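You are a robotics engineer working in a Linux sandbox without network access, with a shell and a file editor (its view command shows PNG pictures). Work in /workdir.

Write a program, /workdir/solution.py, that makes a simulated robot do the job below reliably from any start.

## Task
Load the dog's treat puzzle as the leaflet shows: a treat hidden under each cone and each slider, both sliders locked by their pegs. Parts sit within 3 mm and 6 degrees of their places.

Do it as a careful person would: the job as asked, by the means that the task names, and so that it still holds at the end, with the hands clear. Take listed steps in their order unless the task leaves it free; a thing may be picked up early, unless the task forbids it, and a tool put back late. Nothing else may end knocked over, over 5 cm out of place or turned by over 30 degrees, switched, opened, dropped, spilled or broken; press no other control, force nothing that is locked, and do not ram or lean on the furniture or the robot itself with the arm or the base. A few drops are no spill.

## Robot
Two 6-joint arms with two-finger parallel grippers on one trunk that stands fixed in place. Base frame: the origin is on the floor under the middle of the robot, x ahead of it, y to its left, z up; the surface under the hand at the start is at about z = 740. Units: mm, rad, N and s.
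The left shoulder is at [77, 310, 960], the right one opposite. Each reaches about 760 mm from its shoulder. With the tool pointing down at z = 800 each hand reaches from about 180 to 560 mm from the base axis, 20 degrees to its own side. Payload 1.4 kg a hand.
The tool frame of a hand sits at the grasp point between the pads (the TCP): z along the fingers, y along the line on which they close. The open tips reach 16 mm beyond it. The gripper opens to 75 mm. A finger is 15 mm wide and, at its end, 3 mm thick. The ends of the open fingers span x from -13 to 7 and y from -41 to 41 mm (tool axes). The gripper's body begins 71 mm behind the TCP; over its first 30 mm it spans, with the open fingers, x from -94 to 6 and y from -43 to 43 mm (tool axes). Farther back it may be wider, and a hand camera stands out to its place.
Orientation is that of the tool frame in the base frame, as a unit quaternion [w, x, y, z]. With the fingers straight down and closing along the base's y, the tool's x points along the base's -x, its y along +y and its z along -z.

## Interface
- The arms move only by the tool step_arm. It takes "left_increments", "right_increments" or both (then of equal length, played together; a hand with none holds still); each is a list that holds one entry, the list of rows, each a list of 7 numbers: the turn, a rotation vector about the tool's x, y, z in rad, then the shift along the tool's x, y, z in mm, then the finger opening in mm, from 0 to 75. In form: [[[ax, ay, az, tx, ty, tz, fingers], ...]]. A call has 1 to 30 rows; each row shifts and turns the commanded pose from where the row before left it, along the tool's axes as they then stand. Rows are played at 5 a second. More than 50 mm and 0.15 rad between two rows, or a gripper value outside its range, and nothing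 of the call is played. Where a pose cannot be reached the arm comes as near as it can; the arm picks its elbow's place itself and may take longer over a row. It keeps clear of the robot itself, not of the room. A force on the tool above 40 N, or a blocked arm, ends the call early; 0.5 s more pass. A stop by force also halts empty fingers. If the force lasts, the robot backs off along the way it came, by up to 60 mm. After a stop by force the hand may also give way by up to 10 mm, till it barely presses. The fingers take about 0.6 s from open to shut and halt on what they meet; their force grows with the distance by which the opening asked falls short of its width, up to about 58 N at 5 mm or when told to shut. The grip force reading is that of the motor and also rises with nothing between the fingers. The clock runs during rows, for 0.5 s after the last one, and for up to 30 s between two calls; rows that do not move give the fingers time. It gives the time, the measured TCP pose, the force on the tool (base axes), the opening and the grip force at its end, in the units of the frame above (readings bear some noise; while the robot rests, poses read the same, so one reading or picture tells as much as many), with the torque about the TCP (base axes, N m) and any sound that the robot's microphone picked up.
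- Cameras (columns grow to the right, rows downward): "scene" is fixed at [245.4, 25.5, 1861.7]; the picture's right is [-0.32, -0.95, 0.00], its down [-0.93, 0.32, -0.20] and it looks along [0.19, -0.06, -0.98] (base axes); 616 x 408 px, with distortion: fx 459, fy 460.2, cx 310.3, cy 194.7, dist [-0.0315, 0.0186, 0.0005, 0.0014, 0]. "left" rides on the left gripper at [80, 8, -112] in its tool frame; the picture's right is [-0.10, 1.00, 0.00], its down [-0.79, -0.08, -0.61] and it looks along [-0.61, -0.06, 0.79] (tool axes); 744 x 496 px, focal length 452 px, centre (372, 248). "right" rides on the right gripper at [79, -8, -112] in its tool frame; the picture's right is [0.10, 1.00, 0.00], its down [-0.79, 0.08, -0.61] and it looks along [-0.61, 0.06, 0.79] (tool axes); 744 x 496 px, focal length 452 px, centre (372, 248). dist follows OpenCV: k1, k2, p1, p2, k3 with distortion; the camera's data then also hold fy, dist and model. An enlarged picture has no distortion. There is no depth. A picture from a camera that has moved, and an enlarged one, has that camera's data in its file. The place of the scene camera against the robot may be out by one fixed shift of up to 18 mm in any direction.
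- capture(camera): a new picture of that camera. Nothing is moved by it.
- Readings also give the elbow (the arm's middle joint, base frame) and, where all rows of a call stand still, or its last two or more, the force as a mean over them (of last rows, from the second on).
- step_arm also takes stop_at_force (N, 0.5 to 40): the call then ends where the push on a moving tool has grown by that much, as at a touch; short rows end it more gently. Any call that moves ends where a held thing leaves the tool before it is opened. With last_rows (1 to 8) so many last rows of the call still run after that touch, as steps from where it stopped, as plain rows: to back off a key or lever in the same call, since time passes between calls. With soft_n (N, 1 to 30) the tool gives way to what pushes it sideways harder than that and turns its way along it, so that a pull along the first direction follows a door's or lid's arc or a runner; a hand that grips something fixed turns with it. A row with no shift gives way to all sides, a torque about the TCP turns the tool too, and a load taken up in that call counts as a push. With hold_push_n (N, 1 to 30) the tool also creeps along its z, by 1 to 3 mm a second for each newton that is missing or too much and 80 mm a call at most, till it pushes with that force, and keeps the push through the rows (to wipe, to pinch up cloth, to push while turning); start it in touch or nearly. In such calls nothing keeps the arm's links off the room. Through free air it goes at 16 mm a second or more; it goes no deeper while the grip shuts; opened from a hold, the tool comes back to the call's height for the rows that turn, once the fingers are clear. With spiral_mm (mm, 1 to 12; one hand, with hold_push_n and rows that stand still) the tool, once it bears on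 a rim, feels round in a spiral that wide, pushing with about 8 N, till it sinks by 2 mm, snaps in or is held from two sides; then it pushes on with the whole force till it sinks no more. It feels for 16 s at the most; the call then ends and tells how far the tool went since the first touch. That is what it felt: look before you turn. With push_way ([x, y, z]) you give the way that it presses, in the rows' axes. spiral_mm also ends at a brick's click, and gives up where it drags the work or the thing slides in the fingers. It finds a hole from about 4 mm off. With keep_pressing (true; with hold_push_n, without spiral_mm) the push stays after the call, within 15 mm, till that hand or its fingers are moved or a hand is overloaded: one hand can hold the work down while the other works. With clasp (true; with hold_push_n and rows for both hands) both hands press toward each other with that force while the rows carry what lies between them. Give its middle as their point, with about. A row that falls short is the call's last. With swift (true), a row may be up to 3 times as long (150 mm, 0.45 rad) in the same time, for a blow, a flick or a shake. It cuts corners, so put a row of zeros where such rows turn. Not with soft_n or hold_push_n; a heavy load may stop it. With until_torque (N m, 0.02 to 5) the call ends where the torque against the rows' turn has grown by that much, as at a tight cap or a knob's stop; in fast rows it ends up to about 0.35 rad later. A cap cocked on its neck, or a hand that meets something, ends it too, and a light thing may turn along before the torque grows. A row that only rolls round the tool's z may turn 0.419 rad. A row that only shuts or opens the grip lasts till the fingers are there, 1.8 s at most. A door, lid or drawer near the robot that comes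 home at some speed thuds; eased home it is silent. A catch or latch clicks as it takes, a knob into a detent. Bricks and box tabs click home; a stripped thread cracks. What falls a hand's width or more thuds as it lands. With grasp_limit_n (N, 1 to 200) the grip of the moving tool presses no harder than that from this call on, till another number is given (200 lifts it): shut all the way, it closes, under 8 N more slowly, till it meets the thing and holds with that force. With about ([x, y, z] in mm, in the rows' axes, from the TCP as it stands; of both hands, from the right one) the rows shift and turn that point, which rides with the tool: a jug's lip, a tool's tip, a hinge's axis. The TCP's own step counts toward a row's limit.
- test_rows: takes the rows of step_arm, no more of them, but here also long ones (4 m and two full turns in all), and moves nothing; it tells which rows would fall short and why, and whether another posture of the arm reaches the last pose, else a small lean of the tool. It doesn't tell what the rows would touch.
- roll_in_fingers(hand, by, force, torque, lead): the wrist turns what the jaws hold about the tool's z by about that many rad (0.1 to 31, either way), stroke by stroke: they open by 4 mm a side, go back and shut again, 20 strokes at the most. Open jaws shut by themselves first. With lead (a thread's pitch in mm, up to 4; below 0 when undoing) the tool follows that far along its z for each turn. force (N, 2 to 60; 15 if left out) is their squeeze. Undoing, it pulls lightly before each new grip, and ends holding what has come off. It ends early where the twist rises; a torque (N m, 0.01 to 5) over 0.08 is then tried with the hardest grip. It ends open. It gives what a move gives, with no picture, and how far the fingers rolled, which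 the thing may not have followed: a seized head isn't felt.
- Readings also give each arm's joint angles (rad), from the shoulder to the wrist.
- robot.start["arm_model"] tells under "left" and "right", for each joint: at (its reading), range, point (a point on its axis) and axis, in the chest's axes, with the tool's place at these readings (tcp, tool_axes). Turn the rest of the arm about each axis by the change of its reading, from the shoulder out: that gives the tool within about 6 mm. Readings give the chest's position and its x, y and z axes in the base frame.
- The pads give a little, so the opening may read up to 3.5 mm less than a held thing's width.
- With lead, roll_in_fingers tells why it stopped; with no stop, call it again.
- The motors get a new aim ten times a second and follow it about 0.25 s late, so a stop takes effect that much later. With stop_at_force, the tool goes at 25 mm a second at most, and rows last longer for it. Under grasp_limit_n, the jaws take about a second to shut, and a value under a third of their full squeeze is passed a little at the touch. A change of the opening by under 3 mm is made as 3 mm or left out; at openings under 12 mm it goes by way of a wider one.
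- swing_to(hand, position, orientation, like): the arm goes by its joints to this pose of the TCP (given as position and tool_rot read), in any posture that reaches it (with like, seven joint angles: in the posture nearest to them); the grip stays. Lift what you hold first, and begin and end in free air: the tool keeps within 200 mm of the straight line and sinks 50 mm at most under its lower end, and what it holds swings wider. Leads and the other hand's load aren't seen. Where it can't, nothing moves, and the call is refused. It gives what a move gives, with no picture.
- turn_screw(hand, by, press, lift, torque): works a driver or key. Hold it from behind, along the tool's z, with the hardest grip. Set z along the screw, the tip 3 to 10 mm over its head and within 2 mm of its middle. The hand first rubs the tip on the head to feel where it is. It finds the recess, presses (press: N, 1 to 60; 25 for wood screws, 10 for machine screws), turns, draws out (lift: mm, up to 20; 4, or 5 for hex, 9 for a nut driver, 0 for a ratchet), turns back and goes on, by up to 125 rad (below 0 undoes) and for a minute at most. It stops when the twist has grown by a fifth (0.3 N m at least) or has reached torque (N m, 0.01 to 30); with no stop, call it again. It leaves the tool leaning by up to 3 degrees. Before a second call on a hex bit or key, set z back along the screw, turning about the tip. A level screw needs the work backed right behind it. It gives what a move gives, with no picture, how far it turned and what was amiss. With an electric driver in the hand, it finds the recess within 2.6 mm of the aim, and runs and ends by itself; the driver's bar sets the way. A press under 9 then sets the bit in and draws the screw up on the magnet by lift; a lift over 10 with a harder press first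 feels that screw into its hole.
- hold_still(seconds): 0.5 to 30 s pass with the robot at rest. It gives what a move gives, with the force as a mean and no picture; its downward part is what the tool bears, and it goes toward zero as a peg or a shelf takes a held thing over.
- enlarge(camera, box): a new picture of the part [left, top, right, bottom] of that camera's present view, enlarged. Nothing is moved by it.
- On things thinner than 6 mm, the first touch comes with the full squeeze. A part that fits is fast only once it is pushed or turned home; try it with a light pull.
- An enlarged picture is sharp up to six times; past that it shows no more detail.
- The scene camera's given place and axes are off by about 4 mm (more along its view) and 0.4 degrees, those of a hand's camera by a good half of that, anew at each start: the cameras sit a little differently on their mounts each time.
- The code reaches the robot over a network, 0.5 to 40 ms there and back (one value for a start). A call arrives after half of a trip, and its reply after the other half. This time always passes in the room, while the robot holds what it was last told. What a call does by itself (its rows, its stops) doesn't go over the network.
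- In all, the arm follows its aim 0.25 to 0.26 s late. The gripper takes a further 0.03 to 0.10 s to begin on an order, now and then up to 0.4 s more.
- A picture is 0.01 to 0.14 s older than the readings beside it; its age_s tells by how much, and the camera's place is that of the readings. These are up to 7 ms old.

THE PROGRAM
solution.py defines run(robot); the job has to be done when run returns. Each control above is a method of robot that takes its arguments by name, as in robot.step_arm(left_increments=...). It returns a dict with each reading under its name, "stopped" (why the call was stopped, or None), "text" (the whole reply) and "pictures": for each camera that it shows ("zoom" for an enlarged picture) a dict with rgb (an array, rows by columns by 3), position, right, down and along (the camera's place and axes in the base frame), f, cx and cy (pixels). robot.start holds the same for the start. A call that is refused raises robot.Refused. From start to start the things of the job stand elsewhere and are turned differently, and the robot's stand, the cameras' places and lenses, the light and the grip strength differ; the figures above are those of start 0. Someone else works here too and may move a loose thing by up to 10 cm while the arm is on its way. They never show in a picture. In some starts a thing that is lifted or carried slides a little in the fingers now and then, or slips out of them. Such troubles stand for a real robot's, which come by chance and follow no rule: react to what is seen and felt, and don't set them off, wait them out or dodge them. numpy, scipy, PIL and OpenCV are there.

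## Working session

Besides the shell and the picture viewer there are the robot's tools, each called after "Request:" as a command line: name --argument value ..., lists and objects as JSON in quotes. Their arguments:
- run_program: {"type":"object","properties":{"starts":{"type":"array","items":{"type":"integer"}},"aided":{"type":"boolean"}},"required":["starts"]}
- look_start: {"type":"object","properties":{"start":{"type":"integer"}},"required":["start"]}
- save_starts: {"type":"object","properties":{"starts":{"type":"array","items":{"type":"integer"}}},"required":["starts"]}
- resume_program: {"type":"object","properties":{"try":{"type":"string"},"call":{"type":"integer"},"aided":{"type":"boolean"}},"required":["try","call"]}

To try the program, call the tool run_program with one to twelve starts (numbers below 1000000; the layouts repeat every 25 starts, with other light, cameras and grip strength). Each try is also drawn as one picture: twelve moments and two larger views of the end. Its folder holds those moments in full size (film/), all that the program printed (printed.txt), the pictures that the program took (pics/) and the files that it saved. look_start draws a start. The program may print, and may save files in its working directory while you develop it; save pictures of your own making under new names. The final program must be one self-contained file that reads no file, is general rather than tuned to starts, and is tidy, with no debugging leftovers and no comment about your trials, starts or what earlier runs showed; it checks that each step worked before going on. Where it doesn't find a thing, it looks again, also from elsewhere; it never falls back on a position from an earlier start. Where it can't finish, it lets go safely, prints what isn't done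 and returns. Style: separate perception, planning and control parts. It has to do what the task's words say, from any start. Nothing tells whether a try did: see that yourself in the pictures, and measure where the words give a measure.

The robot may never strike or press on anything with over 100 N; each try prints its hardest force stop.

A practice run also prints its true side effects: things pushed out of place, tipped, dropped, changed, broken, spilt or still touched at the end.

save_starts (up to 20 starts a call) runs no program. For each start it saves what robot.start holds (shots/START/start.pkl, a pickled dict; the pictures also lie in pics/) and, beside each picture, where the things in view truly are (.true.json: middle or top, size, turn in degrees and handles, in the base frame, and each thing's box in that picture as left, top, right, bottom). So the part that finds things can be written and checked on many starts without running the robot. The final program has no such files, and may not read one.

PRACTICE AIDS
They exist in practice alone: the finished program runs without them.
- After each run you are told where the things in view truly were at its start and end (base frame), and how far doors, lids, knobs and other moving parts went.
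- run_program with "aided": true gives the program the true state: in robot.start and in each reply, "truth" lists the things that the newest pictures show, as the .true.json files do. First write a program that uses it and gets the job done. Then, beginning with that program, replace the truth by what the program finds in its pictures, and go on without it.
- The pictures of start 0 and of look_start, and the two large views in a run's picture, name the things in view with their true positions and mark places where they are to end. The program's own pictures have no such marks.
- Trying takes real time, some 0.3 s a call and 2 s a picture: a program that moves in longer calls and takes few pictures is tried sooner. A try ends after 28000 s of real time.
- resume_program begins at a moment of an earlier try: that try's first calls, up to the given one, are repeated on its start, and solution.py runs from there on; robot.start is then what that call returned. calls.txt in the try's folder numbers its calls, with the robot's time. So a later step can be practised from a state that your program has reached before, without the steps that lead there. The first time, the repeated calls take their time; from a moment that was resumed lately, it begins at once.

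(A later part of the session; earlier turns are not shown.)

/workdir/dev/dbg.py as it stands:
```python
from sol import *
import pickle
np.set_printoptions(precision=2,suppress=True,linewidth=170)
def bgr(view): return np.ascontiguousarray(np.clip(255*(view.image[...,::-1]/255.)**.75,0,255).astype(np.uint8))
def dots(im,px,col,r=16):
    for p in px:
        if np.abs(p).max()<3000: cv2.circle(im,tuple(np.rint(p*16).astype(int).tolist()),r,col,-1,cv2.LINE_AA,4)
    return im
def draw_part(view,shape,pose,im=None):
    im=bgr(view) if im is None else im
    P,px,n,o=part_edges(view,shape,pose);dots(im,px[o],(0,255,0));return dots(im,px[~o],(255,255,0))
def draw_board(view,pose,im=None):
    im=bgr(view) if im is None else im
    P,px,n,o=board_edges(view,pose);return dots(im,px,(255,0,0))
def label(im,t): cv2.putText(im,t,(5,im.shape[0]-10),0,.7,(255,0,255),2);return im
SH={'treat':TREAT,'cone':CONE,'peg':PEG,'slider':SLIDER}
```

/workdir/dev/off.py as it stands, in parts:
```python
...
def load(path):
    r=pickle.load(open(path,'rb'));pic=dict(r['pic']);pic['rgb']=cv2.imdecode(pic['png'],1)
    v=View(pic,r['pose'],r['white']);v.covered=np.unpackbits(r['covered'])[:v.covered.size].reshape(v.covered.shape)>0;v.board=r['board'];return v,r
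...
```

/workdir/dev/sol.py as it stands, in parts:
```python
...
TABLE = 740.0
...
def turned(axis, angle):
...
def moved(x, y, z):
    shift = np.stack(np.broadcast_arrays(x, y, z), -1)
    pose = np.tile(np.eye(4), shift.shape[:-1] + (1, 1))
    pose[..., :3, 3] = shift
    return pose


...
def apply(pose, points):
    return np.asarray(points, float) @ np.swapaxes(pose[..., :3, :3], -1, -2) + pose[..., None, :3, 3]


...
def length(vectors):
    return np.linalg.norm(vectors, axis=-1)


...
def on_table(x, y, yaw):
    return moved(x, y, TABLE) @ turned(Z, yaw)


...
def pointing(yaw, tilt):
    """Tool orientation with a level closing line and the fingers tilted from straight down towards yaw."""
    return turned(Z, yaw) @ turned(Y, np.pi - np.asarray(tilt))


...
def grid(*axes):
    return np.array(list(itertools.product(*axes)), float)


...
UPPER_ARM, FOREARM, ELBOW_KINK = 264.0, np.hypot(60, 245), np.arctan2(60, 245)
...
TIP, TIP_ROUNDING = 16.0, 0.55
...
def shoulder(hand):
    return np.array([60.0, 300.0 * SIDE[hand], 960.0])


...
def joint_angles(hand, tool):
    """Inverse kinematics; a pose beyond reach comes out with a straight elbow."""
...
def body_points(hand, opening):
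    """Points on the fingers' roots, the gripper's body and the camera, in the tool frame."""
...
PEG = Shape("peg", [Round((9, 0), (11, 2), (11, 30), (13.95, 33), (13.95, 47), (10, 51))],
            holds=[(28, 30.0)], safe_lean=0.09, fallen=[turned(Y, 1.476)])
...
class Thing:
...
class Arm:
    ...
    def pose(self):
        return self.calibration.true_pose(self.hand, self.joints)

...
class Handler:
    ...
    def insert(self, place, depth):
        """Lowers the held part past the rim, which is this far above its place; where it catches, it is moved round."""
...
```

```bash
cd /workdir/dev; cat src/50_arm.py src/60_skills.py
```

```text
# ---------------------------------------------------------------- control: one arm

LAST_ROOM = np.array([0.02, 0.02, 0.28, 0.02, 0.02, 0.02])


class Arm:
    """Moves one arm to true poses and looks through its camera."""

    def __init__(self, robot, hand, calibration):
        self.robot, self.hand, self.calibration = robot, hand, calibration
        self.reply = robot.start
        self.command = self.reading
        self.opening = WIDE_OPEN
        self.picture = robot.start["pictures"][hand]
        self.mount = inverse(self.reading) @ camera_pose(self.picture)
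        self.whites = []

    def read(self, name):
        return self.reply[f"{self.hand}_{name}"]

    @property
    def reading(self):
        pose = moved(*self.read("position"))
        pose[:3, :3] = Rotation.from_quat(np.roll(self.read("tool_rot"), -1)).as_matrix()
        return pose

    @property
    def joints(self):
        return joint_angles(self.hand, self.reading)

    @property
    def pose(self):
        return self.calibration.true_pose(self.hand, self.joints)

    def play(self, commands, **options):
        """Plays one row for each commanded pose."""
        for first in range(0, len(commands), 30):
            rows = []
            for command in commands[first:first + 30]:
                step = inverse(self.command) @ command
                row = [*Rotation.from_matrix(step[:3, :3]).as_rotvec(), *step[:3, 3], self.opening]
                rows.append([float(value) for value in row])
                self.command = command
            try:
                self.reply = self.robot.step_arm(**{f"{self.hand}_increments": [rows]}, **options)
                trouble = self.reply["stopped"] or next((name for name in self.reply if "out of reach" in name), None)
            except self.robot.Refused as refusal:
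                trouble = str(refusal)
            if trouble:
                self.command = self.reading
                raise Setback(f"the {self.hand} arm's move ended early ({trouble})")

    def resync(self):
        """In free air: takes up half of the drift between the supposed command and the reading."""
        self.command = nudged(self.command, change_between(self.command, self.reading) / 2)

    def relax(self):
        """Takes the command back to where the tool has come to rest."""
        self.play(list(straight(self.command, self.reading, 4)[1:]))

    def sweep(self, shift):
        """Shifts the command slowly from where it is, so that a push against something is kept."""
        self.play(list(straight(self.command, moved(*shift) @ self.command, int(length(shift)) + 2)[1:]))

    def stir(self, radius):
        """Takes the command slowly round a level circle and back, keeping the push."""
        ring = circle(radius, 0, 16)
        shifts = np.vstack([ring[0] / 2, ring, ring[0], ring[0] / 2, np.zeros((2, 3))])
        self.play(list(moved(*shifts.T) @ self.command))

    def wait(self, rows=2, **options):
        self.play([self.command] * rows, **options)

    def set_opening(self, opening, **options):
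        self.opening = float(opening)
        self.wait(3, **options)

    def follow(self, path, stride=25.0, rest=0, **options):
        """Goes along a path of joint readings, more slowly where the elbow is nearly straight."""
        poses = tool_pose(self.hand, path)
        stretch = 1 / np.sin(np.maximum(path[:, 2] - ELBOW_KINK, 0.1) / 2)
        turns = Rotation.from_matrix(np.swapaxes(poses[1:, :3, :3], 1, 2) @ poses[:-1, :3, :3]).magnitude()
        effort = np.max([length(np.diff(poses[:, :3, 3], axis=0)) / stride, turns / 0.09,
                         np.abs(np.diff(path, axis=0)).max(1) / 0.11, np.abs(np.diff(stretch)) / 0.15], 0)
        effort = np.concatenate([[0], np.cumsum(effort + 1e-9)])
        count = int(effort[-1]) + 1
        marks = np.append(np.arange(0.5, count), [count] * (1 + rest)) * effort[-1] / count
        rows = np.stack([np.interp(marks, effort, column) for column in path.T], 1)
        self.play(list(tool_pose(self.hand, rows)), **options)

    def move(self, goal, stride=10.0, rest=1, **options):
        """Goes straight to a true pose."""
        if not self.reaches(goal):
            raise Setback(f"the {self.hand} arm does not reach there")
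        self.follow(self.calibration.read_joints(self.hand, straight(self.pose, goal)), stride, rest, **options)

    def reaches(self, goal):
        joints = self.calibration.read_joints(self.hand, np.array([self.pose, goal]))
        here, there = self.calibration.room(self.hand, joints)
        return np.all(there > np.minimum(LAST_ROOM, here - 0.01))

    def rise(self, height, stride=6.0, rest=1):
        """Goes up; where the arm cannot go straight up, it gives way to the side as little as it has to."""
        shifts = np.vstack([circle(0, height, 1)] + [circle(share * height, height, 12) for share in (0.2, 0.5, 1)])
        goals = moved(*shifts.T) @ self.pose
        self.move(next(filter(self.reaches, goals), goals[0]), stride, rest)

    def view(self, picture):
        pose = self.pose @ self.mount
        view = View(picture, pose, np.median(self.whites, 0) if self.whites else np.ones(3))
        opening = self.read("width")
        fingers = [np.vstack([finger_corners(opening, side, depth) for depth in (0, 70)]) for side in (1, -1)]
        body = grid([-94, 8], [-70, 70], [-52, -70])
        view.covered = grown(view.silhouette(fingers + [body], self.pose), int(view.focal / 110))
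        return view

    def look(self, bare=None):
        """A new view; given a test for spots of bare table, the white balance is learnt from it."""
        picture = self.robot.capture(camera=self.hand)["pictures"][self.hand]
        white = table_white(picture, self.pose @ self.mount, bare) if bare else None
        if white is not None:
            self.whites.append(white)
        return self.view(picture)

    def look_closely(self, points):
        """An enlarged view that holds these points."""
        lens = Lens(self.picture, self.pose @ self.mount)
        return self.view(enlarged(self.robot, self.hand, lens, points))


# ---------------------------------------------------------------- control: picking and placing

GENTLE, FIRM = 3, 20
MOST_GIVE = 17.0
SLIPS = np.array([moved(*GRIP_POINT + depth * CAMERA[:3, 2]) @ turned(Y, turn) @ moved(*-GRIP_POINT)
                  for depth, turn in grid((-7, 0, 7), np.radians(np.arange(-48, 49, 8)))])


class Handler:
    """Picks parts up and puts them down with one arm.

    `held` is the part in the fingers, in the tool frame, and `board` the board's pose as this hand last saw it.
    """

    def __init__(self, arm, world, planner):
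        self.arm, self.hand, self.world, self.planner = arm, arm.hand, world, planner
        self.held = self.board = None

    def travel(self, *goals, rest=4):
        """Goes to the first of these poses to which there is a clear way."""
        arm = self.arm
        points = [body_points(self.hand, arm.read("width")), tip_points(arm.read("width"))]
        if self.held:
            points.append(apply(self.held.pose, self.held.shape.corners[::3]))
        arm.follow(self.planner.route(self.hand, arm.pose, goals, np.vstack(points)), rest=rest)
        arm.resync()

    def retreat(self):
        if self.arm.pose[2, 3] < TABLE + 90:
            self.arm.rise(35)

    def fix_mount(self):
        """Finds where the camera sits on the hand, from how it sees the fingertips."""
        arm = self.arm
        for pose in self.planner.plain_views(self.hand):
            self.travel(pose)
            arm.look(self.world.bare)
            view = arm.look_closely(apply(arm.pose, tip_points(WIDE_OPEN + 10)))
            shift = fingertip_shift(view, arm.pose, arm.read("width"))
            if shift is not None:
                arm.mount = moved(*shift) @ arm.mount
                return

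    def calibrate(self):
        """Learns the arm's errors from three views of the board."""
        self.fix_mount()
        arm, wanted = self.arm, 3
        for pose in self.planner.board_views(self.hand, self.world.board):
            with suppress(Setback):
                self.travel(pose, rest=6)
                view = arm.look(self.world.bare)
                self.accept_board(search_board(view, self.world.board))
                arm.calibration.learn(self.hand, arm.joints, apply(self.board, BOARD.outline),
                                      apply(self.world.board, BOARD.outline), [2, 2, 0.7])
                wanted -= 1
            if not wanted:
                return
        raise Setback(f"the {self.hand} hand does not see the board")

    def go_to_lookout(self, pose):
        self.arm.opening = WIDE_OPEN
        self.travel(pose, rest=6)

    def look_for_board(self, pose):
        """The board's fit as it shows from this tool pose, or None."""
        self.go_to_lookout(pose)
        view = self.arm.look()
        self.world.mask_surroundings(view, 8)
        fits = (search_board(view, guess) for guess in board_guesses(view))
        return next((fit for fit in fits if fit.matched > 120 and fit.share > 0.8), None)

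    def look_around(self, pose):
        """Looks for the missing parts from this tool pose."""
        self.go_to_lookout(pose)
        self.world.add(self.world.find_loose(self.arm.look(), filter(self.world.missing, SHAPES), 8))

    def examine(self, thing, lookout):
        """Looks from this tool pose at how a thing lies, and strikes it off the list if it is not there."""
        shape, world = thing.shape, self.world
        self.board = world.board
        self.go_to_lookout(lookout)
        seen = world.find_loose(self.close_view(thing, 4), [shape], 8)
        found = min(seen, key=lambda other: length(other.middle - thing.middle), default=None)
        if found is None or length(found.middle - thing.middle) > 40:
            world.loose.remove(thing)
            return
        turn = 0.2 if found.on_board else 0.03
        thing.pose = pose = self.measure(found, [turn, turn, 0.2, 5, 5, 3 if found.on_board else 1.5])
        if not thing.on_board:
            thing.pose = levelled(pose) if found.upright else shape.grounded(pose, TABLE)

    def look_down_on(self, thing, pose):
        """An enlarged view, from this tool pose, round a thing on the board."""
        self.go_to_lookout(pose)
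        self.find_board()
        return self.close_view(thing, 4)

    def close_view(self, thing, margin=1.2):
        """An enlarged view round a thing, with the placed parts in front of it marked as covered."""
        corners = apply(thing.pose, thing.shape.corners)
        view = self.arm.look_closely(thing.middle + margin * (corners - thing.middle))
        view.board = self.board
        for slot, place in self.world.placed.items():
            other = Thing(slot.shape, self.board @ place)
            if slot.shape is not TREAT and length(other.middle - view.eye) < length(thing.middle - view.eye) - 15:
                view.covered |= grown(view.silhouette(other.shape.pieces, other.pose), 6)
        return view

    @staticmethod
    def trusted(fit, shape):
        if fit.matched < 12 or fit.share < 0.45:
            raise Setback(f"the {shape.name} is not where it should be")
        return fit.pose

    def fit(self, thing, doubt, loyalty=1.0):
        """Fits a part to an enlarged picture; the doubts are along the hand's forward, sideways and upward axes."""
        view, stiffness = self.close_view(thing), stiffness_of(doubt, bearing(self.arm.pose))
        fit = fit_part(view, thing.shape, thing.pose, stiffness, loyalty)
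        return fit if fit.share > 0.7 else best_of([fit, fit_shaded(view, thing.shape, thing.pose, stiffness)])

    def measure(self, thing, doubt):
        return self.trusted(self.fit(thing, doubt), thing.shape)

    def measure_seated(self, slot):
        """Measures where the part in a slot sits."""
        self.track_board()
        near = self.world.placed[slot]
        fit = fit_seated(self.close_view(Thing(slot.shape, self.board @ near)), slot, near)
        self.world.placed[slot] = inverse(self.board) @ self.trusted(fit, slot.shape)

    def find_board(self):
        self.accept_board(refind_board(self.arm.look(), self.world.board))

    def track_board(self):
        view = self.arm.look()
        fit = fit_board(view, self.board, [0.004] * 3 + [1.5] * 3, (8, 6, 4, 3, 2, 2))
        self.accept_board(fit if fit.share > 0.8 else best_of([fit, refind_board(view, self.world.board)]))

    def accept_board(self, fit):
        if fit.matched < 30 or fit.share < 0.5:
            raise Setback("the board is not where it should be")
        self.board = fit.pose

    def pick(self, thing, grip, width):
        arm, shape = self.arm, thing.shape
        arm.opening, self.board = pick_opening(thing, width), self.world.board
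        self.travel(look_pose(thing.pose @ grip), rest=8)
        view = arm.look()
        slid = slide_onto(view, shape, thing.pose, part_mask(view, shape))
        if slid.share < (0.3 if thing.on_board else 0.5):
            raise Setback(f"the {shape.name} is not where it should be")
        seen, turn = Thing(shape, slid.pose), 0.04 if thing.on_board else 0.012
        seen.pose = self.measure(seen, [turn, turn, 0.1, 6, 6, 4])
        arm.move(seen.pose @ grip @ moved(0, 0, -LOOK_BACK / 2), rest=4)
        arm.resync()
        seen.pose = self.measure(seen, [turn, turn, 0.05, 3, 3, 3])
        for _ in range(4):
            arm.move(seen.pose @ grip, stride=5, rest=2)
            seen.pose = self.measure(seen, [turn, turn, 0.05, 2, 2, 2])
            miss = (seen.pose @ grip - arm.pose)[:3, 3]
            if length(miss) < 1.6 and abs(miss[2]) < (0.7 if shape is TREAT else 1.6):
                break
        self.close_on(seen, width, GENTLE if shape is TREAT else FIRM)
        self.world.loose.remove(thing)
        arm.rise(25)
        self.check_held(sideways=1.5)

    def close_on(self, thing, width, force):
        """Shuts the fingers on a thing, and opens them again if they do not stop at this width."""
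        arm, opening = self.arm, self.arm.opening
        arm.set_opening(0, grasp_limit_n=force)
        if not -4.5 < arm.read("width") - width < 2.5:
            arm.set_opening(opening)
            raise Setback(f"the {thing.shape.name} is not in the fingers")
        self.held = Thing(thing.shape, between_fingers(thing.shape, inverse(arm.pose) @ thing.pose))

    def holds(self):
        """Whether a part is in the fingers; one that has gone is forgotten."""
        if self.arm.read("width") < 5:
            self.held = None
        return self.held is not None

    def hidden_by_board(self, thing):
        """Whether the board hides too much of a thing for the camera to measure it."""
        to_board = inverse(self.board)
        eye = (to_board @ self.arm.pose @ self.arm.mount)[:3, 3]
        return BOARD.shown(apply(to_board @ thing.pose, thing.shape.corners), eye).mean() < 0.5

    def check_held(self, sideways=0.3):
        """Measures how the part sits in the fingers, and seeks it all round if it does not show where it was."""
        name = self.held.shape.name
        if not self.holds():
            raise Setback(f"the {name} has slipped out of the fingers")
        shape, tool, doubt = self.held.shape, self.arm.pose, [0.015, 0.04, 0.05, 2, sideways, 2]
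        squeezed = tool @ squeeze(shape, self.arm.read("width"))
        before = Thing(shape, squeezed @ self.held.pose)
        if self.hidden_by_board(before):
            return
        fit = self.fit(before, doubt, loyalty=1.05)
        if fit.share < 0.75:
            view = self.close_view(before, 2)
            sought = search_part(view, shape, squeezed @ SLIPS @ self.held.pose,
                                 stiffness_of([0.015, 0.15, 0.05, 8, 1, 8], bearing(tool)))
            again = self.fit(Thing(shape, sought.pose), doubt)
            if again.share * colour_match(view, shape, again) > (fit.share + 0.08) * colour_match(view, shape, fit):
                fit = again
        change = change_between(before.pose, self.trusted(fit, shape))
        self.held.pose = inverse(tool) @ nudged(tool @ self.held.pose, change)
        if length(change[:3]) > 0.1 or length(change[3:]) > 5:
            raise Slip(f"the {shape.name} has shifted in the fingers")

    def tool_for(self, place, height=0.0):
        """The tool pose that brings the held part this high over a place on the board."""
        return self.board @ raised(place, height) @ inverse(self.held.pose)

    def on_board(self):
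        return inverse(self.board) @ self.arm.pose @ self.held.pose

    def miss(self, place):
        """How far the held part is from a place, along the board's axes."""
        return (self.on_board() - place)[:3, 3]

    def align(self, place, tolerance):
        """Servos the held part to a place above the board."""
        for _ in range(6):
            self.arm.move(self.tool_for(place), stride=5, rest=2)
            self.arm.resync()
            self.track_board()
            self.check_held()
            if np.all(np.abs(self.miss(place)) < tolerance):
                break

    def place(self, slot):
        shape = slot.shape
        grips = turned(Z, spins(shape)) @ inverse(self.held.pose)
        spin = self.planner.best_spin(self.planner.slot_costs(self.hand, slot, grips), shape)
        entry = slot.entry @ spin
        self.board = self.world.board
        self.travel(self.tool_for(entry, 85 - entry[2, 3]), rest=6)
        self.find_board()
        self.check_held()
        self.align(raised(entry, BOARD.TOP + 7 - entry[2, 3]), (2, 2, 3))
        if shape is TREAT:
            self.align(raised(entry, drop_height(entry @ inverse(self.held.pose))), (0.9, 0.9, 0.8))
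        else:
            self.insert(entry, slot.rim - entry[2, 3])
        self.world.placed[slot] = entry
        if shape is SLIDER:
            self.held = None
            self.arm.set_opening(SLIDER.width + 6)
            self.slide(slot)
        else:
            self.release(shape)

    def insert(self, place, depth):
        """Lowers the held part past the rim, which is this far above its place; where it catches, it is moved round."""
        tolerance = (1.5, 0.6, 2) if self.held.shape is SLIDER else (0.8, 0.8, 2)
        for radius in (2, 2.5, 3.5, 3.5):
            self.align(raised(place, depth + 3), tolerance)
            self.arm.move(self.tool_for(place, depth - 6), stride=1.5, rest=1)
            if self.miss(place)[2] > depth - 3.8:
                self.arm.stir(radius)
            if self.miss(place)[2] < depth - 2.5 and self.seat(place, depth):
                return
        raise Setback(f"the {self.held.shape.name} does not go in")

    def seat(self, place, depth):
        """Presses the held part straight down from where it is; tells whether it went in."""
        for press in (1.5, 4.5):
            self.arm.move(raised(self.arm.pose, -self.miss(place)[2] - press), stride=1.5, rest=1)
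            self.track_board()
            self.check_held()
            if not 2 < self.miss(place)[2] < depth - 4:
                break
        return self.miss(place)[2] < depth - 7

    def slide(self, slot):
        """Takes the slider between the fingers lightly and slides it under the lips, up to the channel's end."""
        arm, placed = self.arm, self.world.placed
        self.measure_seated(slot)
        outward, home = np.sign(slot.home[0, 3]), slot.home @ turned(Z, np.pi * (placed[slot][0, 0] < 0))
        try:
            self.close_on(Thing(SLIDER, self.board @ placed[slot]), SLIDER.width, GENTLE)
            for _ in range(6):
                left = self.world.offset(slot)[0] * outward
                goal = left - 24 if left > 22 else -7
                arm.move(self.tool_for(moved(outward * goal, 0, 0) @ home, -1.5), stride=3, rest=2)
                self.track_board()
                placed[slot] = moved(outward * max(self.miss(home)[0] * outward, 0), 0, 0) @ home
                if goal < 0:
                    break
            arm.relax()
        finally:
            self.release(SLIDER)

    def reach_slider(self, slot, grip):
        """Brings the open fingers round the knob of a slider that sits in its channel."""
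        arm, placed = self.arm, self.world.placed
        arm.opening = SLIDER.width + 14
        self.travel(self.world.board @ moved(*placed[slot][:3, 3] + 50 * UP) @ grip, rest=6)
        self.find_board()
        for height in (22, 0):
            self.measure_seated(slot)
            arm.move(self.board @ moved(*placed[slot][:3, 3] + height * UP) @ grip, stride=5, rest=2)

    def centre_treat(self, slot, touch):
        """Strokes a treat towards the middle of its well with the shut fingertips, which carry it part of their way."""
        arm, world = self.arm, self.world
        top = slot.home[:3, 3] + TREAT.height * UP
        arm.opening = 0.0
        self.travel(world.board @ moved(*top + 60 * UP) @ touch, rest=6)
        self.find_board()
        carry, press, look_height = 0.4, 1.5, 8 + 70 * max(np.pi - lean(touch) - 0.3, 0)
        for _ in range(6):
            offset = np.append(world.offset(slot), 0)
            stroke = -unit(offset) * min(length(offset) / carry, 14)
            start = top + offset - stroke / 2
            arm.move(self.board @ moved(*start + 5 * UP) @ touch, stride=6, rest=2)
            arm.resync()
            self.track_board()
            arm.move(self.board @ moved(*start - press * UP) @ touch, stride=1.5, rest=1)
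            self.drag(inverse(touch), start + stroke)
            arm.rise(look_height, stride=4, rest=2)
            self.measure_seated(slot)
            if length(world.offset(slot)) < AIMED_FIT - 0.6:
                break
            carry = np.clip((world.offset(slot) - offset[:2]) @ stroke[:2] / (stroke @ stroke), 0.05, 1)
            press += 0.6 * (carry < 0.06)
        arm.rise(25)

    def drag(self, contact, goal):
        """Draws a point of the tool that rests on something to a place over the board, making up for the arm's give."""
        def way_left():
            self.track_board()
            return (goal - (inverse(self.board) @ self.arm.pose @ contact)[:3, 3]) * (1, 1, 0)

        left, give = way_left(), np.zeros(3)
        for _ in range(6):
            step = unit(left) * min(length(left), MOST_GIVE - length(give))
            if step @ unit(left) < 1:
                break
            self.arm.sweep(self.board[:3, :3] @ step)
            expected, left = left - step, way_left()
            give += left - expected
        self.arm.sweep(self.board[:3, :3] @ -give)

    def free_opening(self, shape):
        """An opening at which the fingers are clear of the part between them."""
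        slack = TREAT_SLACK if shape is TREAT else RELEASE_SLACK
        return min(max(shape.width, self.arm.read("width")) + slack, WIDE_OPEN)

    def release(self, shape):
        self.held = None
        self.arm.set_opening(self.free_opening(shape))
        self.arm.rise(28, stride=5)

    def set_down(self, spot):
        shape = self.held.shape
        self.board = self.world.board
        self.travel(raised(self.landing(spot), 25))
        self.check_held()
        self.arm.move(raised(self.landing(spot), -2), stride=3, rest=2)
        self.release(shape)
        self.world.loose.append(Thing(shape, spot))

    def landing(self, spot):
        cost, tool = self.planner.landing(self.hand, self.held, self.free_opening(self.held.shape), spot)
        if not np.isfinite(cost):
            raise Setback(f"the {self.held.shape.name} cannot be put down as it is held")
        return tool

    def let_go(self):
        """Lowers the held part, as it is held, onto the table below and opens the fingers."""
        arm, shape = self.arm, self.held.shape
        points = np.vstack([apply(self.held.pose, shape.corners), body_points(self.hand, WIDE_OPEN),
                            tip_points(arm.read("width"))])
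        arm.move(raised(arm.pose, TABLE + 1 - apply(arm.pose, points)[:, 2].min()), stride=4, rest=2)
        self.release(shape)
```

```bash
cd /workdir/dev; cat src/70_job.py src/35_calibration.py; cat /tmp/t11.py; ls ../runs | tail -5; ls ../runs/053* | head -30
```

```text
# ---------------------------------------------------------------- control: the job

MOST_STEPS, MOST_SETBACKS, MOST_CORRECTIONS, MOST_SEARCHES = 100, 12, 4, 2
PATIENCE = 4
STEEP_VIEW = np.radians(45)


class Job:
    """Surveys the table and carries out one step at a time until the puzzle is loaded."""

    def __init__(self, robot):
        self.scene, self.calibration = SceneCamera(robot), Calibration()
        self.arms = [Arm(robot, hand, self.calibration) for hand in SIDE]
        self.world = World(find_table(self.past_arms(self.scene.first_view())))
        self.planner = Planner(self.world, self.calibration)
        self.handlers = {arm.hand: Handler(arm, self.world, self.planner) for arm in self.arms}
        self.parked, self.calibrated, self.corrections, self.vain_searches = set(), set(), Counter(), 0
        self.working = self.reached_for = self.worked_at = None
        self.setbacks, self.wells_show = [], False

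    def holding(self):
        return [handler for handler in self.handlers.values() if handler.holds()]

    def use(self, hand):
        self.park(but=hand)
        self.parked.discard(hand)
        self.working = self.handlers[hand]
        return self.working

    def park(self, but=None):
        """Takes the hands out of the way; one that holds a part waits low over the table."""
        for hand in sorted(set(SIDE) - self.parked - {but}):
            handler, eye = self.handlers[hand], self.scene.pose[:3, 3]
            handler.retreat()
            if handler.holds():
                handler.travel(*self.planner.waiting_poses(hand, handler.arm.pose, eye)[:12], rest=1)
            else:
                handler.travel(*self.planner.parking_poses(hand, eye), rest=1)
                self.parked.add(hand)

    def past_arms(self, view):
        """The view, with the arms marked as covered."""
        for arm in self.arms:
            joints = self.calibration.true_joints(arm.hand, arm.pose)
            view.covered |= view.silhouette(arm_pieces(arm.hand, joints), np.eye(4))
        return view

    def look(self, points):
        return self.past_arms(self.scene.look(points))

    def survey(self):
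        self.park()
        view = self.look(apply(self.world.table, grid((TABLE_NEAR, TABLE_FAR), (-570, 570), (0, 100))))
        self.locate_board(view)
        if self.worked_at and not self.holding():
            self.inspect_slots(self.look_at_board(self.worked_at))
        self.list_things(view)

    def locate_board(self, view):
        world, leaflet = self.world, find_leaflet(view)
        world.leaflet = world.leaflet if leaflet is None else leaflet
        world.mask_surroundings(view, 1)
        fit = find_board(view, world.board)
        if fit and world.board is None:
            view.pose = self.scene.pose = raised(self.scene.pose, TABLE - fit.pose[2, 3])
        world.board = levelled((fit or self.seek_board()).pose)
        self.wells_show = fit is not None and unit(view.eye - world.board[:3, 3])[2] > np.sin(STEEP_VIEW)

    def seek_board(self):
        """Looks for the board with the free hands' cameras: where it was last seen, or mid-table, then all over."""
        middle = self.world.table @ moved((TABLE_NEAR + TABLE_FAR) / 2, 0, 0)
        likely = middle if self.world.board is None else self.world.board
        views = [(hand, pose) for hand in SIDE for pose in self.planner.board_views(hand, likely)[:3]]
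        for hand, pose in itertools.chain(views, self.planner.search_views(12)):
            fit = None if self.handlers[hand].holds() else self.use(hand).look_for_board(pose)
            if fit:
                return fit
        raise Setback("the board is not to be seen")

    def look_at_board(self, slot):
        """A close view of the board; if the scene camera cannot see into the wells, a hand's view of this slot."""
        board = self.world.board
        if not self.wells_show:
            thing = Thing(slot.shape, board @ self.world.placed.get(slot, slot.home))
            hand, pose = self.planner.close_look(thing)
            return self.use(hand).look_down_on(thing, pose)
        self.park()
        view = self.look(apply(board, BOARD.block.pieces[0] * (1.08, 1.1, 1.8)))
        view.board = fit_board(view, board, [0.002, 0.002, 0.004, 1, 1, 0.1], (6, 4, 3, 2, 2)).pose
        return view

    def inspect_slots(self, view):
        """Finds which slots hold their parts, and how; what is covered or out of sight counts as unchanged."""
        world = self.world
        for slot in sorted(SLOTS, key=lambda slot: slot.cover is not None):
            pose = view.board @ world.placed.get(slot, slot.home)
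            around = apply(pose, circle(slot.shape.radius, slot.shape.height, 8))
            if slot.cover not in world.placed and not view.lookup(view.covered, view.pixels(around), True).any():
                world.placed[slot] = find_in_slot(view, slot)
                if world.placed[slot] is None:
                    del world.placed[slot]

    def list_things(self, view):
        """Lists the loose parts; where too few show, those known from before are taken to be still there."""
        world = self.world
        before, world.loose = world.loose, world.find_loose(view, SHAPES, 2)
        world.add([thing for thing in before if thing is not self.reached_for and world.missing(thing.shape)])
        world.hidden = view.lookup(view.covered, view.pixels(world.spots), True) | ~view.shows(world.spots)

    def calibrate(self, hand):
        """Calibrates an arm against the board, which has to stay put meanwhile."""
        board = self.world.board
        self.calibration.forget(hand)
        self.use(hand).calibrate()
        self.world.platform = self.calibration.robot_pose
        self.survey()
        if length(apply(self.world.board, BOARD.outline) - apply(board, BOARD.outline)).max() < 3:
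            self.calibrated.add(hand)

    def search(self):
        """Looks over the table with the hands' cameras until no part is missing."""
        self.vain_searches += 1
        for hand, pose in self.planner.search_views(12):
            self.use(hand).look_around(pose)
            if not any(map(self.world.missing, SHAPES)):
                self.vain_searches = 0
                break

    def correct(self, slot):
        self.corrections[slot] += 1
        self.worked_at = slot
        if slot.shape is TREAT:
            hand, touch = self.planner.stroking(slot)
            self.use(hand).centre_treat(slot, touch)
            if slot in self.world.askew(TREAT):
                raise Setback(f"the {slot.name} is still off the middle of its well")
        else:
            hand, grip = self.planner.sliding(slot)
            self.use(hand).reach_slider(slot, grip)
            self.use(hand).slide(slot)

    def examine(self, thing):
        """Finds exactly how a thing lies; a treat that has fallen flat into a well is in its place."""
        well = self.world.well_under(thing)
        if well is None:
            hand, pose = self.planner.close_look(thing)
            self.use(hand).examine(thing, pose)
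            return
        view = self.look_at_board(well)
        self.inspect_slots(view)
        if well in self.world.placed:
            self.world.loose.remove(thing)
            raise Setback("a treat has fallen into a well")
        thing.pose = fit_tipped(view, well).pose

    def fetch(self, shape):
        """Brings one part of this shape on its way; those that may have fallen come first."""
        for thing in [thing for thing in self.world.loose if thing.shape is shape and self.planner.doubtful(thing)]:
            self.examine(thing)
            if thing in self.world.loose and (thing.on_board or not thing.upright):
                transfer = self.planner.retrieval(thing, self.planner.free_spots(3, thing))
                if transfer:
                    return self.carry_out(transfer)
        return self.carry_out(self.planner.next_transfer(shape))

    def carry_out(self, transfer):
        handler = self.use(transfer.hand)
        if not handler.held:
            self.reached_for = transfer.thing
            handler.pick(transfer.thing, transfer.grip, transfer.width)
        if transfer.slot:
            self.worked_at = transfer.slot
            handler.place(transfer.slot)
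        else:
            handler.set_down(transfer.spot)

    def next_step(self):
        """What is to be done next, or None."""
        for hand, handler in self.handlers.items():
            if hand not in self.calibrated:
                return partial(self.calibrate, hand)
            if handler.holds():
                opening = handler.free_opening(handler.held.shape)
                return partial(self.carry_out, self.planner.onward(hand, handler.held, opening))
        if any(map(self.world.missing, SHAPES)) and self.vain_searches < MOST_SEARCHES:
            return self.search
        for shape in SHAPES:
            for slot in self.world.askew(shape):
                if shape in (TREAT, SLIDER) and self.corrections[slot] < MOST_CORRECTIONS:
                    return partial(self.correct, slot)
            if self.world.vacant(shape):
                return partial(self.fetch, shape)
        return None

    def step(self):
        """Looks at the scene, unless a held part has only shifted, and does one step; tells whether there was one."""
        self.working = None
        if len(self.setbacks) >= PATIENCE:
            self.empty_hands()
        if not (self.setbacks and isinstance(self.setbacks[-1], Slip) and self.holding()):
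            self.survey()
        action = self.next_step()
        if action:
            action()
        return action is not None

    def empty_hands(self):
        """Puts down on bare table whatever is held."""
        self.park()
        for handler in self.holding():
            handler.let_go()
            self.setbacks = self.setbacks[-1:]

    def do(self):
        """Goes on until nothing is left to do or too many steps in a row have failed, for whatever reason."""
        for _ in range(MOST_STEPS):
            try:
                if not self.step():
                    break
                self.setbacks = []
            except Exception as setback:
                print(f"Looking again: {setback}.")
                if self.working and not isinstance(setback, Slip):
                    self.planner.mishaps.append((self.working.hand, self.working.arm.pose))
                self.setbacks.append(setback)
                if len(self.setbacks) == MOST_SETBACKS:
                    break
        self.finish()

    def finish(self):
        """Puts down whatever is still held, clears the hands and tells what is not done."""
        for action in (self.empty_hands, self.park):
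            with suppress(Setback):
                action()
        undone = [f"the {slot.name} is not in its place" for slot in SLOTS
                  if slot not in self.world.placed or length(self.world.offset(slot)) > 3]
        print("Not done: " + "; ".join(undone) + "." if undone else "The puzzle is loaded.")


def run(robot):
    Job(robot).do()
# ---------------------------------------------------------------- perception: where the hands truly are

class Calibration:
    """Maps joint readings to true tool poses in the scene camera's frame, learnt from what the hand cameras see.

    Each arm has six joint offsets, a shift of its tool and a shift of its base; a last shift is shared by both.
    The offsets are taken to leave the tool's position unchanged in the middle of the arm's range.
    """
    ARM_DOUBT = np.concatenate([np.radians([0.6, 0.8, 1.0, 3.0, 2.2, 2.6]), [1.5, 1.5, 2.5], [2.5] * 3])
    DOUBT = np.concatenate([ARM_DOUBT, ARM_DOUBT, [9.0, 9.0, 2.0]])
    MIDDLE = {hand: joint_angles(hand, moved(400, 280 * side, 860) @ pointing(0, 0)) for hand, side in SIDE.items()}

    def __init__(self):
        self.errors = np.zeros(len(self.DOUBT))
        self.sightings = {hand: [] for hand in SIDE}

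    def _parts(self, hand, errors=None):
        """The shift of an arm's base, its joint offsets and the shift of its tool."""
        errors = self.errors if errors is None else errors
        offsets, tool, base = np.split(errors[:12] if hand == "left" else errors[12:24], [6, 9])
        middle = self.MIDDLE[hand]
        base = base + errors[24:] - (tool_pose(hand, middle + offsets) - tool_pose(hand, middle))[:3, 3]
        return moved(*base), offsets, moved(*tool)

    @property
    def robot_pose(self):
        return moved(*self.errors[24:])

    def true_pose(self, hand, q, errors=None):
        base, offsets, tool = self._parts(hand, errors)
        return base @ tool_pose(hand, q + offsets) @ tool

    def true_joints(self, hand, pose):
        base, _, tool = self._parts(hand)
        return joint_angles(hand, inverse(base) @ pose @ inverse(tool))

    def read_joints(self, hand, pose):
        """The joint readings at which the tool truly has this pose."""
        return self.true_joints(hand, pose) - self._parts(hand)[1]

    def room(self, hand, q):
        """How far the joints are from their limits at these readings, whether the readings are right or not."""
        offsets = self._parts(hand)[1]
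        return np.minimum(q + np.minimum(offsets, 0) - JOINT_LOW, JOINT_HIGH - q - np.maximum(offsets, 0))

    def forget(self, hand):
        self.sightings[hand] = []

    def learn(self, hand, q, seen, known, doubt):
        """Takes in points, as the hand saw them under the present mapping and as the scene camera knows them."""
        in_tool = apply(inverse(self.true_pose(hand, q)), seen)
        self.sightings[hand] += [np.concatenate([q, a, b, doubt]) for a, b in zip(in_tool, known)]
        tables = {name: np.array(rows) for name, rows in self.sightings.items() if rows}

        def misfit(scaled):
            gaps = [(apply(self.true_pose(name, rows[:, :6], scaled * self.DOUBT), rows[:, None, 6:9])[:, 0]
                     - rows[:, 9:12]) / rows[:, 12:] for name, rows in tables.items()]
            gaps = np.vstack(gaps).ravel()
            return np.concatenate([gaps / (1 + (gaps / 3) ** 2) ** 0.25, scaled])

        self.errors = least_squares(misfit, self.errors / self.DOUBT, max_nfev=15).x * self.DOUBT


import sys; sys.path.insert(0,'/workdir/dev')
from off import *
cal=Calibration();w=World(on_table(0,-200,0));pl=Planner(w,cal)
peg=Thing(PEG,on_table(785,97,0));w.loose=[peg]
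az=np.arctan2(97-300,785-60)
for th in (30,36,42):
  print('tip height',th)
  for t in (45,50,55,58,61,64,67,70,75,80,85):
    t_=np.radians(t)
    height=th+9*np.cos(t_)+7*np.sin(t_)
    tool=peg.pose@moved(0,0,height)@pointing(az,t_)@moved(*-GRIP_POINT)
    q=joint_angles('left',tool)
    wrist=(tool@moved(-44,0,-166.3))[:3,3]-shoulder('left')
    pitch=np.arctan2(*(turned(Z,-q[0])@tool)[[0,2],2])%(2*np.pi)
    d=np.hypot(length(wrist[:2])-20-74*np.sin(pitch),wrist[2]-74*np.cos(pitch))
    print('  ',t,'q',np.degrees(q).round(),'bend',round(q[2]-ELBOW_KINK,2),'short by',round(d-UPPER_ARM-FOREARM,1),'body z',round(apply(tool,body_points('left',48))[:,2].min()-TABLE,1))
053_start19
053_start20
053_start21
053_start22
053_start23
../runs/053_start12:
calls.txt
film
film.png
pics
printed.txt
solution.py

../runs/053_start13:
calls.txt
film
film.png
pics
printed.txt
solution.py

../runs/053_start14:
calls.txt
film
film.png
pics
printed.txt
solution.py

../runs/053_start15:
calls.txt
film
film.png
pics
printed.txt
```

Request:
look_start --start 19

```text
time_s: 0.0
left_position: [272.7, 28.4, 968.1]
left_tool_rot: [0.002, 0.002, 1.0, 0.0]
left_contact_force: [-1.3, 1.0, -0.2]
left_wrist_torque: [0.02, -0.03, 0.01]
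left_width: 74.9
left_grasp_force: 0.1
left_joint angles: [0.815, 0.391, 0.0, 1.401, 1.346, 1.573, 0.813]
left_elbow: [143.1, 211.9, 1204.1]
right_position: [213.8, -510.4, 967.5]
right_tool_rot: [0.0, 0.001, 1.0, -0.004]
right_contact_force: [-0.4, 0.7, 0.0]
right_wrist_torque: [-0.03, 0.01, -0.03]
right_width: 74.9
right_grasp_force: 0.0
right_joint angles: [-0.813, 0.059, 0.0, 1.813, 1.262, 1.576, -0.812]
right_elbow: [84.9, -326.2, 1224.0]
chest position: [-0.1, -0.2, 959.9]
chest axes: [[1.0, -0.0002, 0.0], [0.0002, 1.0, 0.0], [0.0, 0.0, 1.0]]
pictures: runs/054_start19/pics/000_scene.png, runs/054_start19/pics/000_right.png, runs/054_start19/pics/000_left.png
```

```bash
cd /workdir; cat runs/053_start19/printed.txt; echo; cat runs/053_start12/printed.txt; ls shots | wc -l; cat dev/off.py; cat dev/build.py
```

```text
Looking again: the treat is not where it should be.
Looking again: no peg is within reach.
Looking again: no peg is within reach.
Looking again: no peg is within reach.
Looking again: no peg is within reach.
Looking again: no peg is within reach.
Looking again: no peg is within reach.
Looking again: no peg is within reach.
Looking again: no peg is within reach.
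Looking again: no peg is within reach.
Looking again: no peg is within reach.
Looking again: no peg is within reach.
Looking again: no peg is within reach.
Not done: the peg behind slider 2 is not in its place; the cone 1 is not in its place; the cone 2 is not in its place; the cone 3 is not in its place.

Looking again: the right arm's move ended early (stopped in row 8 (right hand): the held thing left the tool; the commanded pose is now the measured one).
Looking again: the left arm does not reach there.
Looking again: the left arm does not reach there.
Looking again: the left arm does not reach there.
The puzzle is loaded.
112
from dbg import *
import glob,os,time,sol
def load(path):
    r=pickle.load(open(path,'rb'));pic=dict(r['pic']);pic['rgb']=cv2.imdecode(pic['png'],1)
    v=View(pic,r['pose'],r['white']);v.covered=np.unpackbits(r['covered'])[:v.covered.size].reshape(v.covered.shape)>0;v.board=r['board'];return v,r
def recs(run,kind): return sorted(glob.glob(f'/workdir/runs/{run}*/d/*_{kind}.pkl'))
import glob,sys
src=''.join(open(f).read() for f in sorted(glob.glob('/workdir/dev/src/[0-9]*.py'))).rstrip()+'\n'
open('/workdir/dev/sol.py','w').write(src)
if len(sys.argv)>1:
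    if sys.argv[1]=='final': open('/workdir/solution.py','w').write(src)
    else: open('/workdir/solution.py','w').write("import sys\nsys.path.insert(0,'/workdir/dev')\n"+open('/workdir/dev/'+sys.argv[1]+'.py').read())
```

View /workdir/runs/054_start19/pics/000_scene.png

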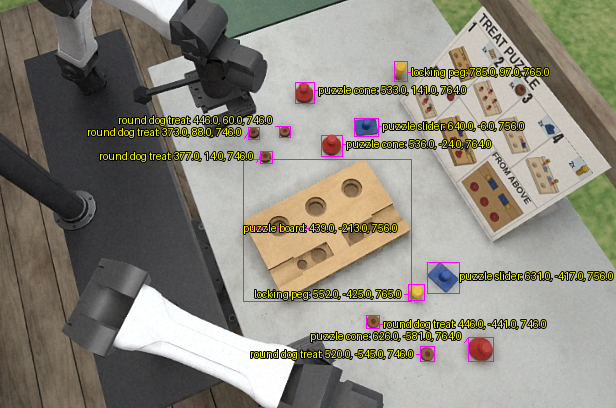

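Request:
save_starts --starts '[19,44,69,94,119]'

```text
shots/19: start.pkl, pics/000_scene.true.json, pics/000_right.true.json, pics/000_left.true.json
shots/44: start.pkl, pics/000_scene.true.json, pics/000_right.true.json, pics/000_left.true.json
shots/69: start.pkl, pics/000_scene.true.json, pics/000_right.true.json, pics/000_left.true.json
shots/94: start.pkl, pics/000_scene.true.json, pics/000_right.true.json, pics/000_left.true.json
shots/119: start.pkl, pics/000_scene.true.json, pics/000_right.true.json, pics/000_left.true.json
```

```bash
cd /workdir; for s in 19 44 69 94 119; do python3 - <<E
import json
t=json.load(open('shots/$s/pics/000_scene.true.json'))
items=t if isinstance(t,list) else t.get('things',t)
print($s,[ (i['name'],i.get('middle') or i.get('top')) for i in items if 'peg' in i['name'] or 'leaf' in i['name'] or 'board' in i['name']])
E
done; python3 - <<E
import json,glob,numpy as np
rows=[]
for f in glob.glob('/workdir/shots/*/pics/000_scene.true.json'):
    t=json.load(open(f)); items=t if isinstance(t,list) else t.get('things',t)
    s=int(f.split('/')[3])
    for i in items:
        m=i.get('middle')
        if m and 'board' not in i['name']:
            d=min(np.hypot(m[0]-60,m[1]-300*k) for k in (1,-1))
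            rows.append((round(d),s%25,i['name']))
print(sorted(set(rows),reverse=True)[:25])
E
```

```text
19 [('puzzle board', None), ('locking peg', None), ('locking peg', None)]
44 [('puzzle board', None), ('locking peg', None), ('locking peg', None)]
69 [('puzzle board', None), ('locking peg', None), ('locking peg', None)]
94 [('puzzle board', None), ('locking peg', None), ('locking peg', None)]
119 [('puzzle board', None), ('locking peg', None), ('locking peg', None)]
[]
```

```bash
cd /workdir; head -c 900 shots/19/pics/000_scene.true.json; python3 - <<E
import json,glob,numpy as np
rows=[]
for f in glob.glob('/workdir/shots/*/pics/000_scene.true.json'):
    t=json.load(open(f)); items=t if isinstance(t,list) else t.get('things',t)
    s=int(f.split('/')[3])
    for i in items:
        m=next((i[k] for k in i if k in('center','centre','position','top','pos','middle_mm','centre_mm')),None)
        if m and 'board' not in i['name']:
            d=min(np.hypot(m[0]-60,m[1]-300*k) for k in (1,-1))
            rows.append((round(d),s%25,s,i['name'],m))
print(*sorted(rows,reverse=True)[:25],sep='\n')
E
```

```text
{"time_s": 0.0, "things": [{"name": "puzzle board", "centre": [439.0, -213.0, 756.0], "size": [320.0, 200.0, 33.0], "yaw": -174.0, "tilt": 0, "foot_top_z": [740.0, 773.0], "box": [243, 159, 411, 301]}, {"name": "round dog treat", "centre": [377.0, 14.0, 746.0], "size": [28.0, 28.0, 12.0], "yaw": -103.0, "tilt": 0, "foot_top_z": [740.0, 752.0], "box": [260, 151, 272, 163]}, {"name": "round dog treat", "centre": [446.0, 60.0, 746.0], "size": [28.0, 28.0, 12.0], "yaw": -112.0, "tilt": 0, "foot_top_z": [740.0, 752.0], "box": [279, 126, 290, 137]}, {"name": "round dog treat", "centre": [373.0, 88.0, 746.0], "size": [28.0, 28.0, 12.0], "yaw": -44.0, "tilt": 0, "foot_top_z":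 [740.0, 752.0], "box": [248, 127, 259, 139]}, {"name": "round dog treat", "centre": [446.0, -441.0, 746.0], "size": [28.0, 28.0, 12.0], "yaw": -53.0, "tilt": 0, "foot_top_z": [740.0, 752.0], "box": [366, 315, 379, 328]}, {"(753, 19, 119, 'locking peg', [785.0, 97.0, 765.0])
(753, 19, 94, 'locking peg', [785.0, 97.0, 765.0])
(753, 19, 69, 'locking peg', [785.0, 97.0, 765.0])
(753, 19, 44, 'locking peg', [785.0, 97.0, 765.0])
(753, 19, 19, 'locking peg', [785.0, 97.0, 765.0])
(706, 2, 302, 'puzzle slider', [718.0, 44.0, 756.0])
(706, 2, 277, 'puzzle slider', [718.0, 44.0, 756.0])
(706, 2, 252, 'puzzle slider', [718.0, 44.0, 756.0])
(706, 2, 227, 'puzzle slider', [718.0, 44.0, 756.0])
(706, 2, 202, 'puzzle slider', [718.0, 44.0, 756.0])
(706, 2, 177, 'puzzle slider', [718.0, 44.0, 756.0])
(706, 2, 152, 'puzzle slider', [718.0, 44.0, 756.0])
(706, 2, 127, 'puzzle slider', [718.0, 44.0, 756.0])
(706, 2, 2, 'puzzle slider', [718.0, 44.0, 756.0])
(696, 5, 280, 'puzzle leaflet', [744.0, -172.0, 873.0])
(696, 5, 180, 'puzzle leaflet', [744.0, -172.0, 873.0])
(696, 5, 155, 'puzzle leaflet', [744.0, -172.0, 873.0])
(696, 5, 130, 'puzzle leaflet', [744.0, -172.0, 873.0])
(684, 10, 385, 'locking peg', [739.0, 220.0, 765.0])
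(684, 10, 360, 'locking peg', [739.0, 220.0, 765.0])
(684, 10, 335, 'locking peg', [739.0, 220.0, 765.0])
(684, 10, 310, 'locking peg', [739.0, 220.0, 765.0])
(684, 10, 285, 'locking peg', [739.0, 220.0, 765.0])
(684, 10, 260, 'locking peg', [739.0, 220.0, 765.0])
(684, 10, 235, 'locking peg', [739.0, 220.0, 765.0])
```

```bash
cat > /tmp/t12.py <<'E'
import sys; sys.path.insert(0,'/workdir/dev')
from off import *
peg=Thing(PEG,on_table(785,97,0))
az0=np.arctan2(97-300,785-60)
# grip point: `past` mm behind the tips, at height h on the peg's axis
for past in (9,6,4):
 for h in (40,44):
  for roll in (0,0.2,0.4,0.6,0.8,1.0):
    best=None
    for sgn in (1,-1):
      t,da=grid(np.radians(np.arange(55,95,1.0)),np.radians(np.arange(-20,21,2))).T
      tool=peg.pose@moved(0,0,h)@pointing(az0+da,t)@turned(Z,sgn*roll)@moved(0,0,past-TIP)
      q=joint_angles('left',tool); bend=q[:,2]-ELBOW_KINK
      wrist=(tool@moved(-44,0,-166.3))[:,:3,3]-shoulder('left')
      pitch=q[:,1]+q[:,2]+q[:,3]
      d=np.hypot(length(wrist[:,:2])-20-74*np.sin(pitch),wrist[:,2]-74*np.cos(pitch))
      spare=UPPER_ARM+FOREARM-d
      z=apply(tool,body_points('left',48))[...,2].min(-1)-TABLE
      ok=z>6
      if ok.any():
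        i=np.argmax(np.where(ok,spare,-99))
        if best is None or spare[i]>best[0]: best=(spare[i],bend[i],z[i],np.degrees(t[i]),np.degrees(da[i]),sgn)
    print('past',past,'h',h,'roll',roll,'spare %.1f bend %.2f z %.1f tilt %.0f da %.0f sgn %d'%best)
E
cd /workdir/dev; python3 /tmp/t12.py
```

```text
past 9 h 40 roll 0 spare -17.0 bend 0.00 z 8.6 tilt 63 da 0 sgn 1
past 9 h 40 roll 0.2 spare -14.0 bend 0.00 z 7.0 tilt 64 da -4 sgn 1
past 9 h 40 roll 0.4 spare -8.0 bend 0.00 z 6.4 tilt 66 da -6 sgn 1
past 9 h 40 roll 0.6 spare -0.0 bend 0.00 z 6.8 tilt 69 da -10 sgn 1
past 9 h 40 roll 0.8 spare 7.9 bend 0.35 z 8.3 tilt 73 da -12 sgn 1
past 9 h 40 roll 1.0 spare 13.8 bend 0.46 z 6.1 tilt 80 da -12 sgn 1
past 9 h 44 roll 0 spare -12.1 bend 0.00 z 7.0 tilt 65 da 0 sgn 1
past 9 h 44 roll 0.2 spare -11.5 bend 0.00 z 8.2 tilt 65 da -4 sgn 1
past 9 h 44 roll 0.4 spare -5.6 bend 0.00 z 7.7 tilt 67 da -6 sgn 1
past 9 h 44 roll 0.6 spare 2.1 bend 0.18 z 8.2 tilt 70 da -10 sgn 1
past 9 h 44 roll 0.8 spare 10.6 bend 0.41 z 7.3 tilt 75 da -12 sgn 1
past 9 h 44 roll 1.0 spare 14.9 bend 0.48 z 7.7 tilt 81 da -12 sgn 1
past 6 h 40 roll 0 spare -11.9 bend 0.00 z 7.1 tilt 64 da 0 sgn 1
past 6 h 40 roll 0.2 spare -11.3 bend 0.00 z 8.4 tilt 64 da -4 sgn 1
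past 6 h 40 roll 0.4 spare -5.1 bend 0.00 z 7.6 tilt 66 da -6 sgn 1
past 6 h 40 roll 0.6 spare 2.8 bend 0.21 z 7.9 tilt 69 da -8 sgn 1
past 6 h 40 roll 0.8 spare 11.9 bend 0.43 z 6.6 tilt 74 da -10 sgn 1
past 6 h 40 roll 1.0 spare 16.8 bend 0.51 z 6.6 tilt 80 da -12 sgn 1
past 6 h 44 roll 0 spare -9.3 bend 0.00 z 8.2 tilt 65 da 0 sgn 1
past 6 h 44 roll 0.2 spare -6.4 bend 0.00 z 6.7 tilt 66 da -4 sgn 1
past 6 h 44 roll 0.4 spare -0.7 bend 0.00 z 6.1 tilt 68 da -6 sgn 1
past 6 h 44 roll 0.6 spare 6.5 bend 0.32 z 6.5 tilt 71 da -8 sgn 1
past 6 h 44 roll 0.8 spare 13.5 bend 0.46 z 8.0 tilt 75 da -10 sgn 1
past 6 h 44 roll 1.0 spare 17.8 bend 0.53 z 8.1 tilt 81 da -12 sgn 1
past 4 h 40 roll 0 spare -10.0 bend 0.00 z 8.0 tilt 64 da 0 sgn 1
past 4 h 40 roll 0.2 spare -7.1 bend 0.00 z 6.4 tilt 65 da -4 sgn 1
past 4 h 40 roll 0.4 spare -3.3 bend 0.00 z 8.4 tilt 66 da -6 sgn 1
past 4 h 40 roll 0.6 spare 4.7 bend 0.27 z 8.6 tilt 69 da -8 sgn 1
past 4 h 40 roll 0.8 spare 13.8 bend 0.46 z 7.2 tilt 74 da -10 sgn 1
past 4 h 40 roll 1.0 spare 18.7 bend 0.54 z 6.9 tilt 80 da -12 sgn 1
past 4 h 44 roll 0 spare -5.1 bend 0.00 z 6.2 tilt 66 da 0 sgn 1
past 4 h 44 roll 0.2 spare -4.6 bend 0.00 z 7.5 tilt 66 da -4 sgn 1
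past 4 h 44 roll 0.4 spare 1.2 bend 0.13 z 6.8 tilt 68 da -6 sgn 1
past 4 h 44 roll 0.6 spare 8.5 bend 0.36 z 7.1 tilt 71 da -8 sgn 1
past 4 h 44 roll 0.8 spare 15.5 bend 0.49 z 8.6 tilt 75 da -10 sgn 1
past 4 h 44 roll 1.0 spare 19.7 bend 0.55 z 8.5 tilt 81 da -12 sgn 1
```

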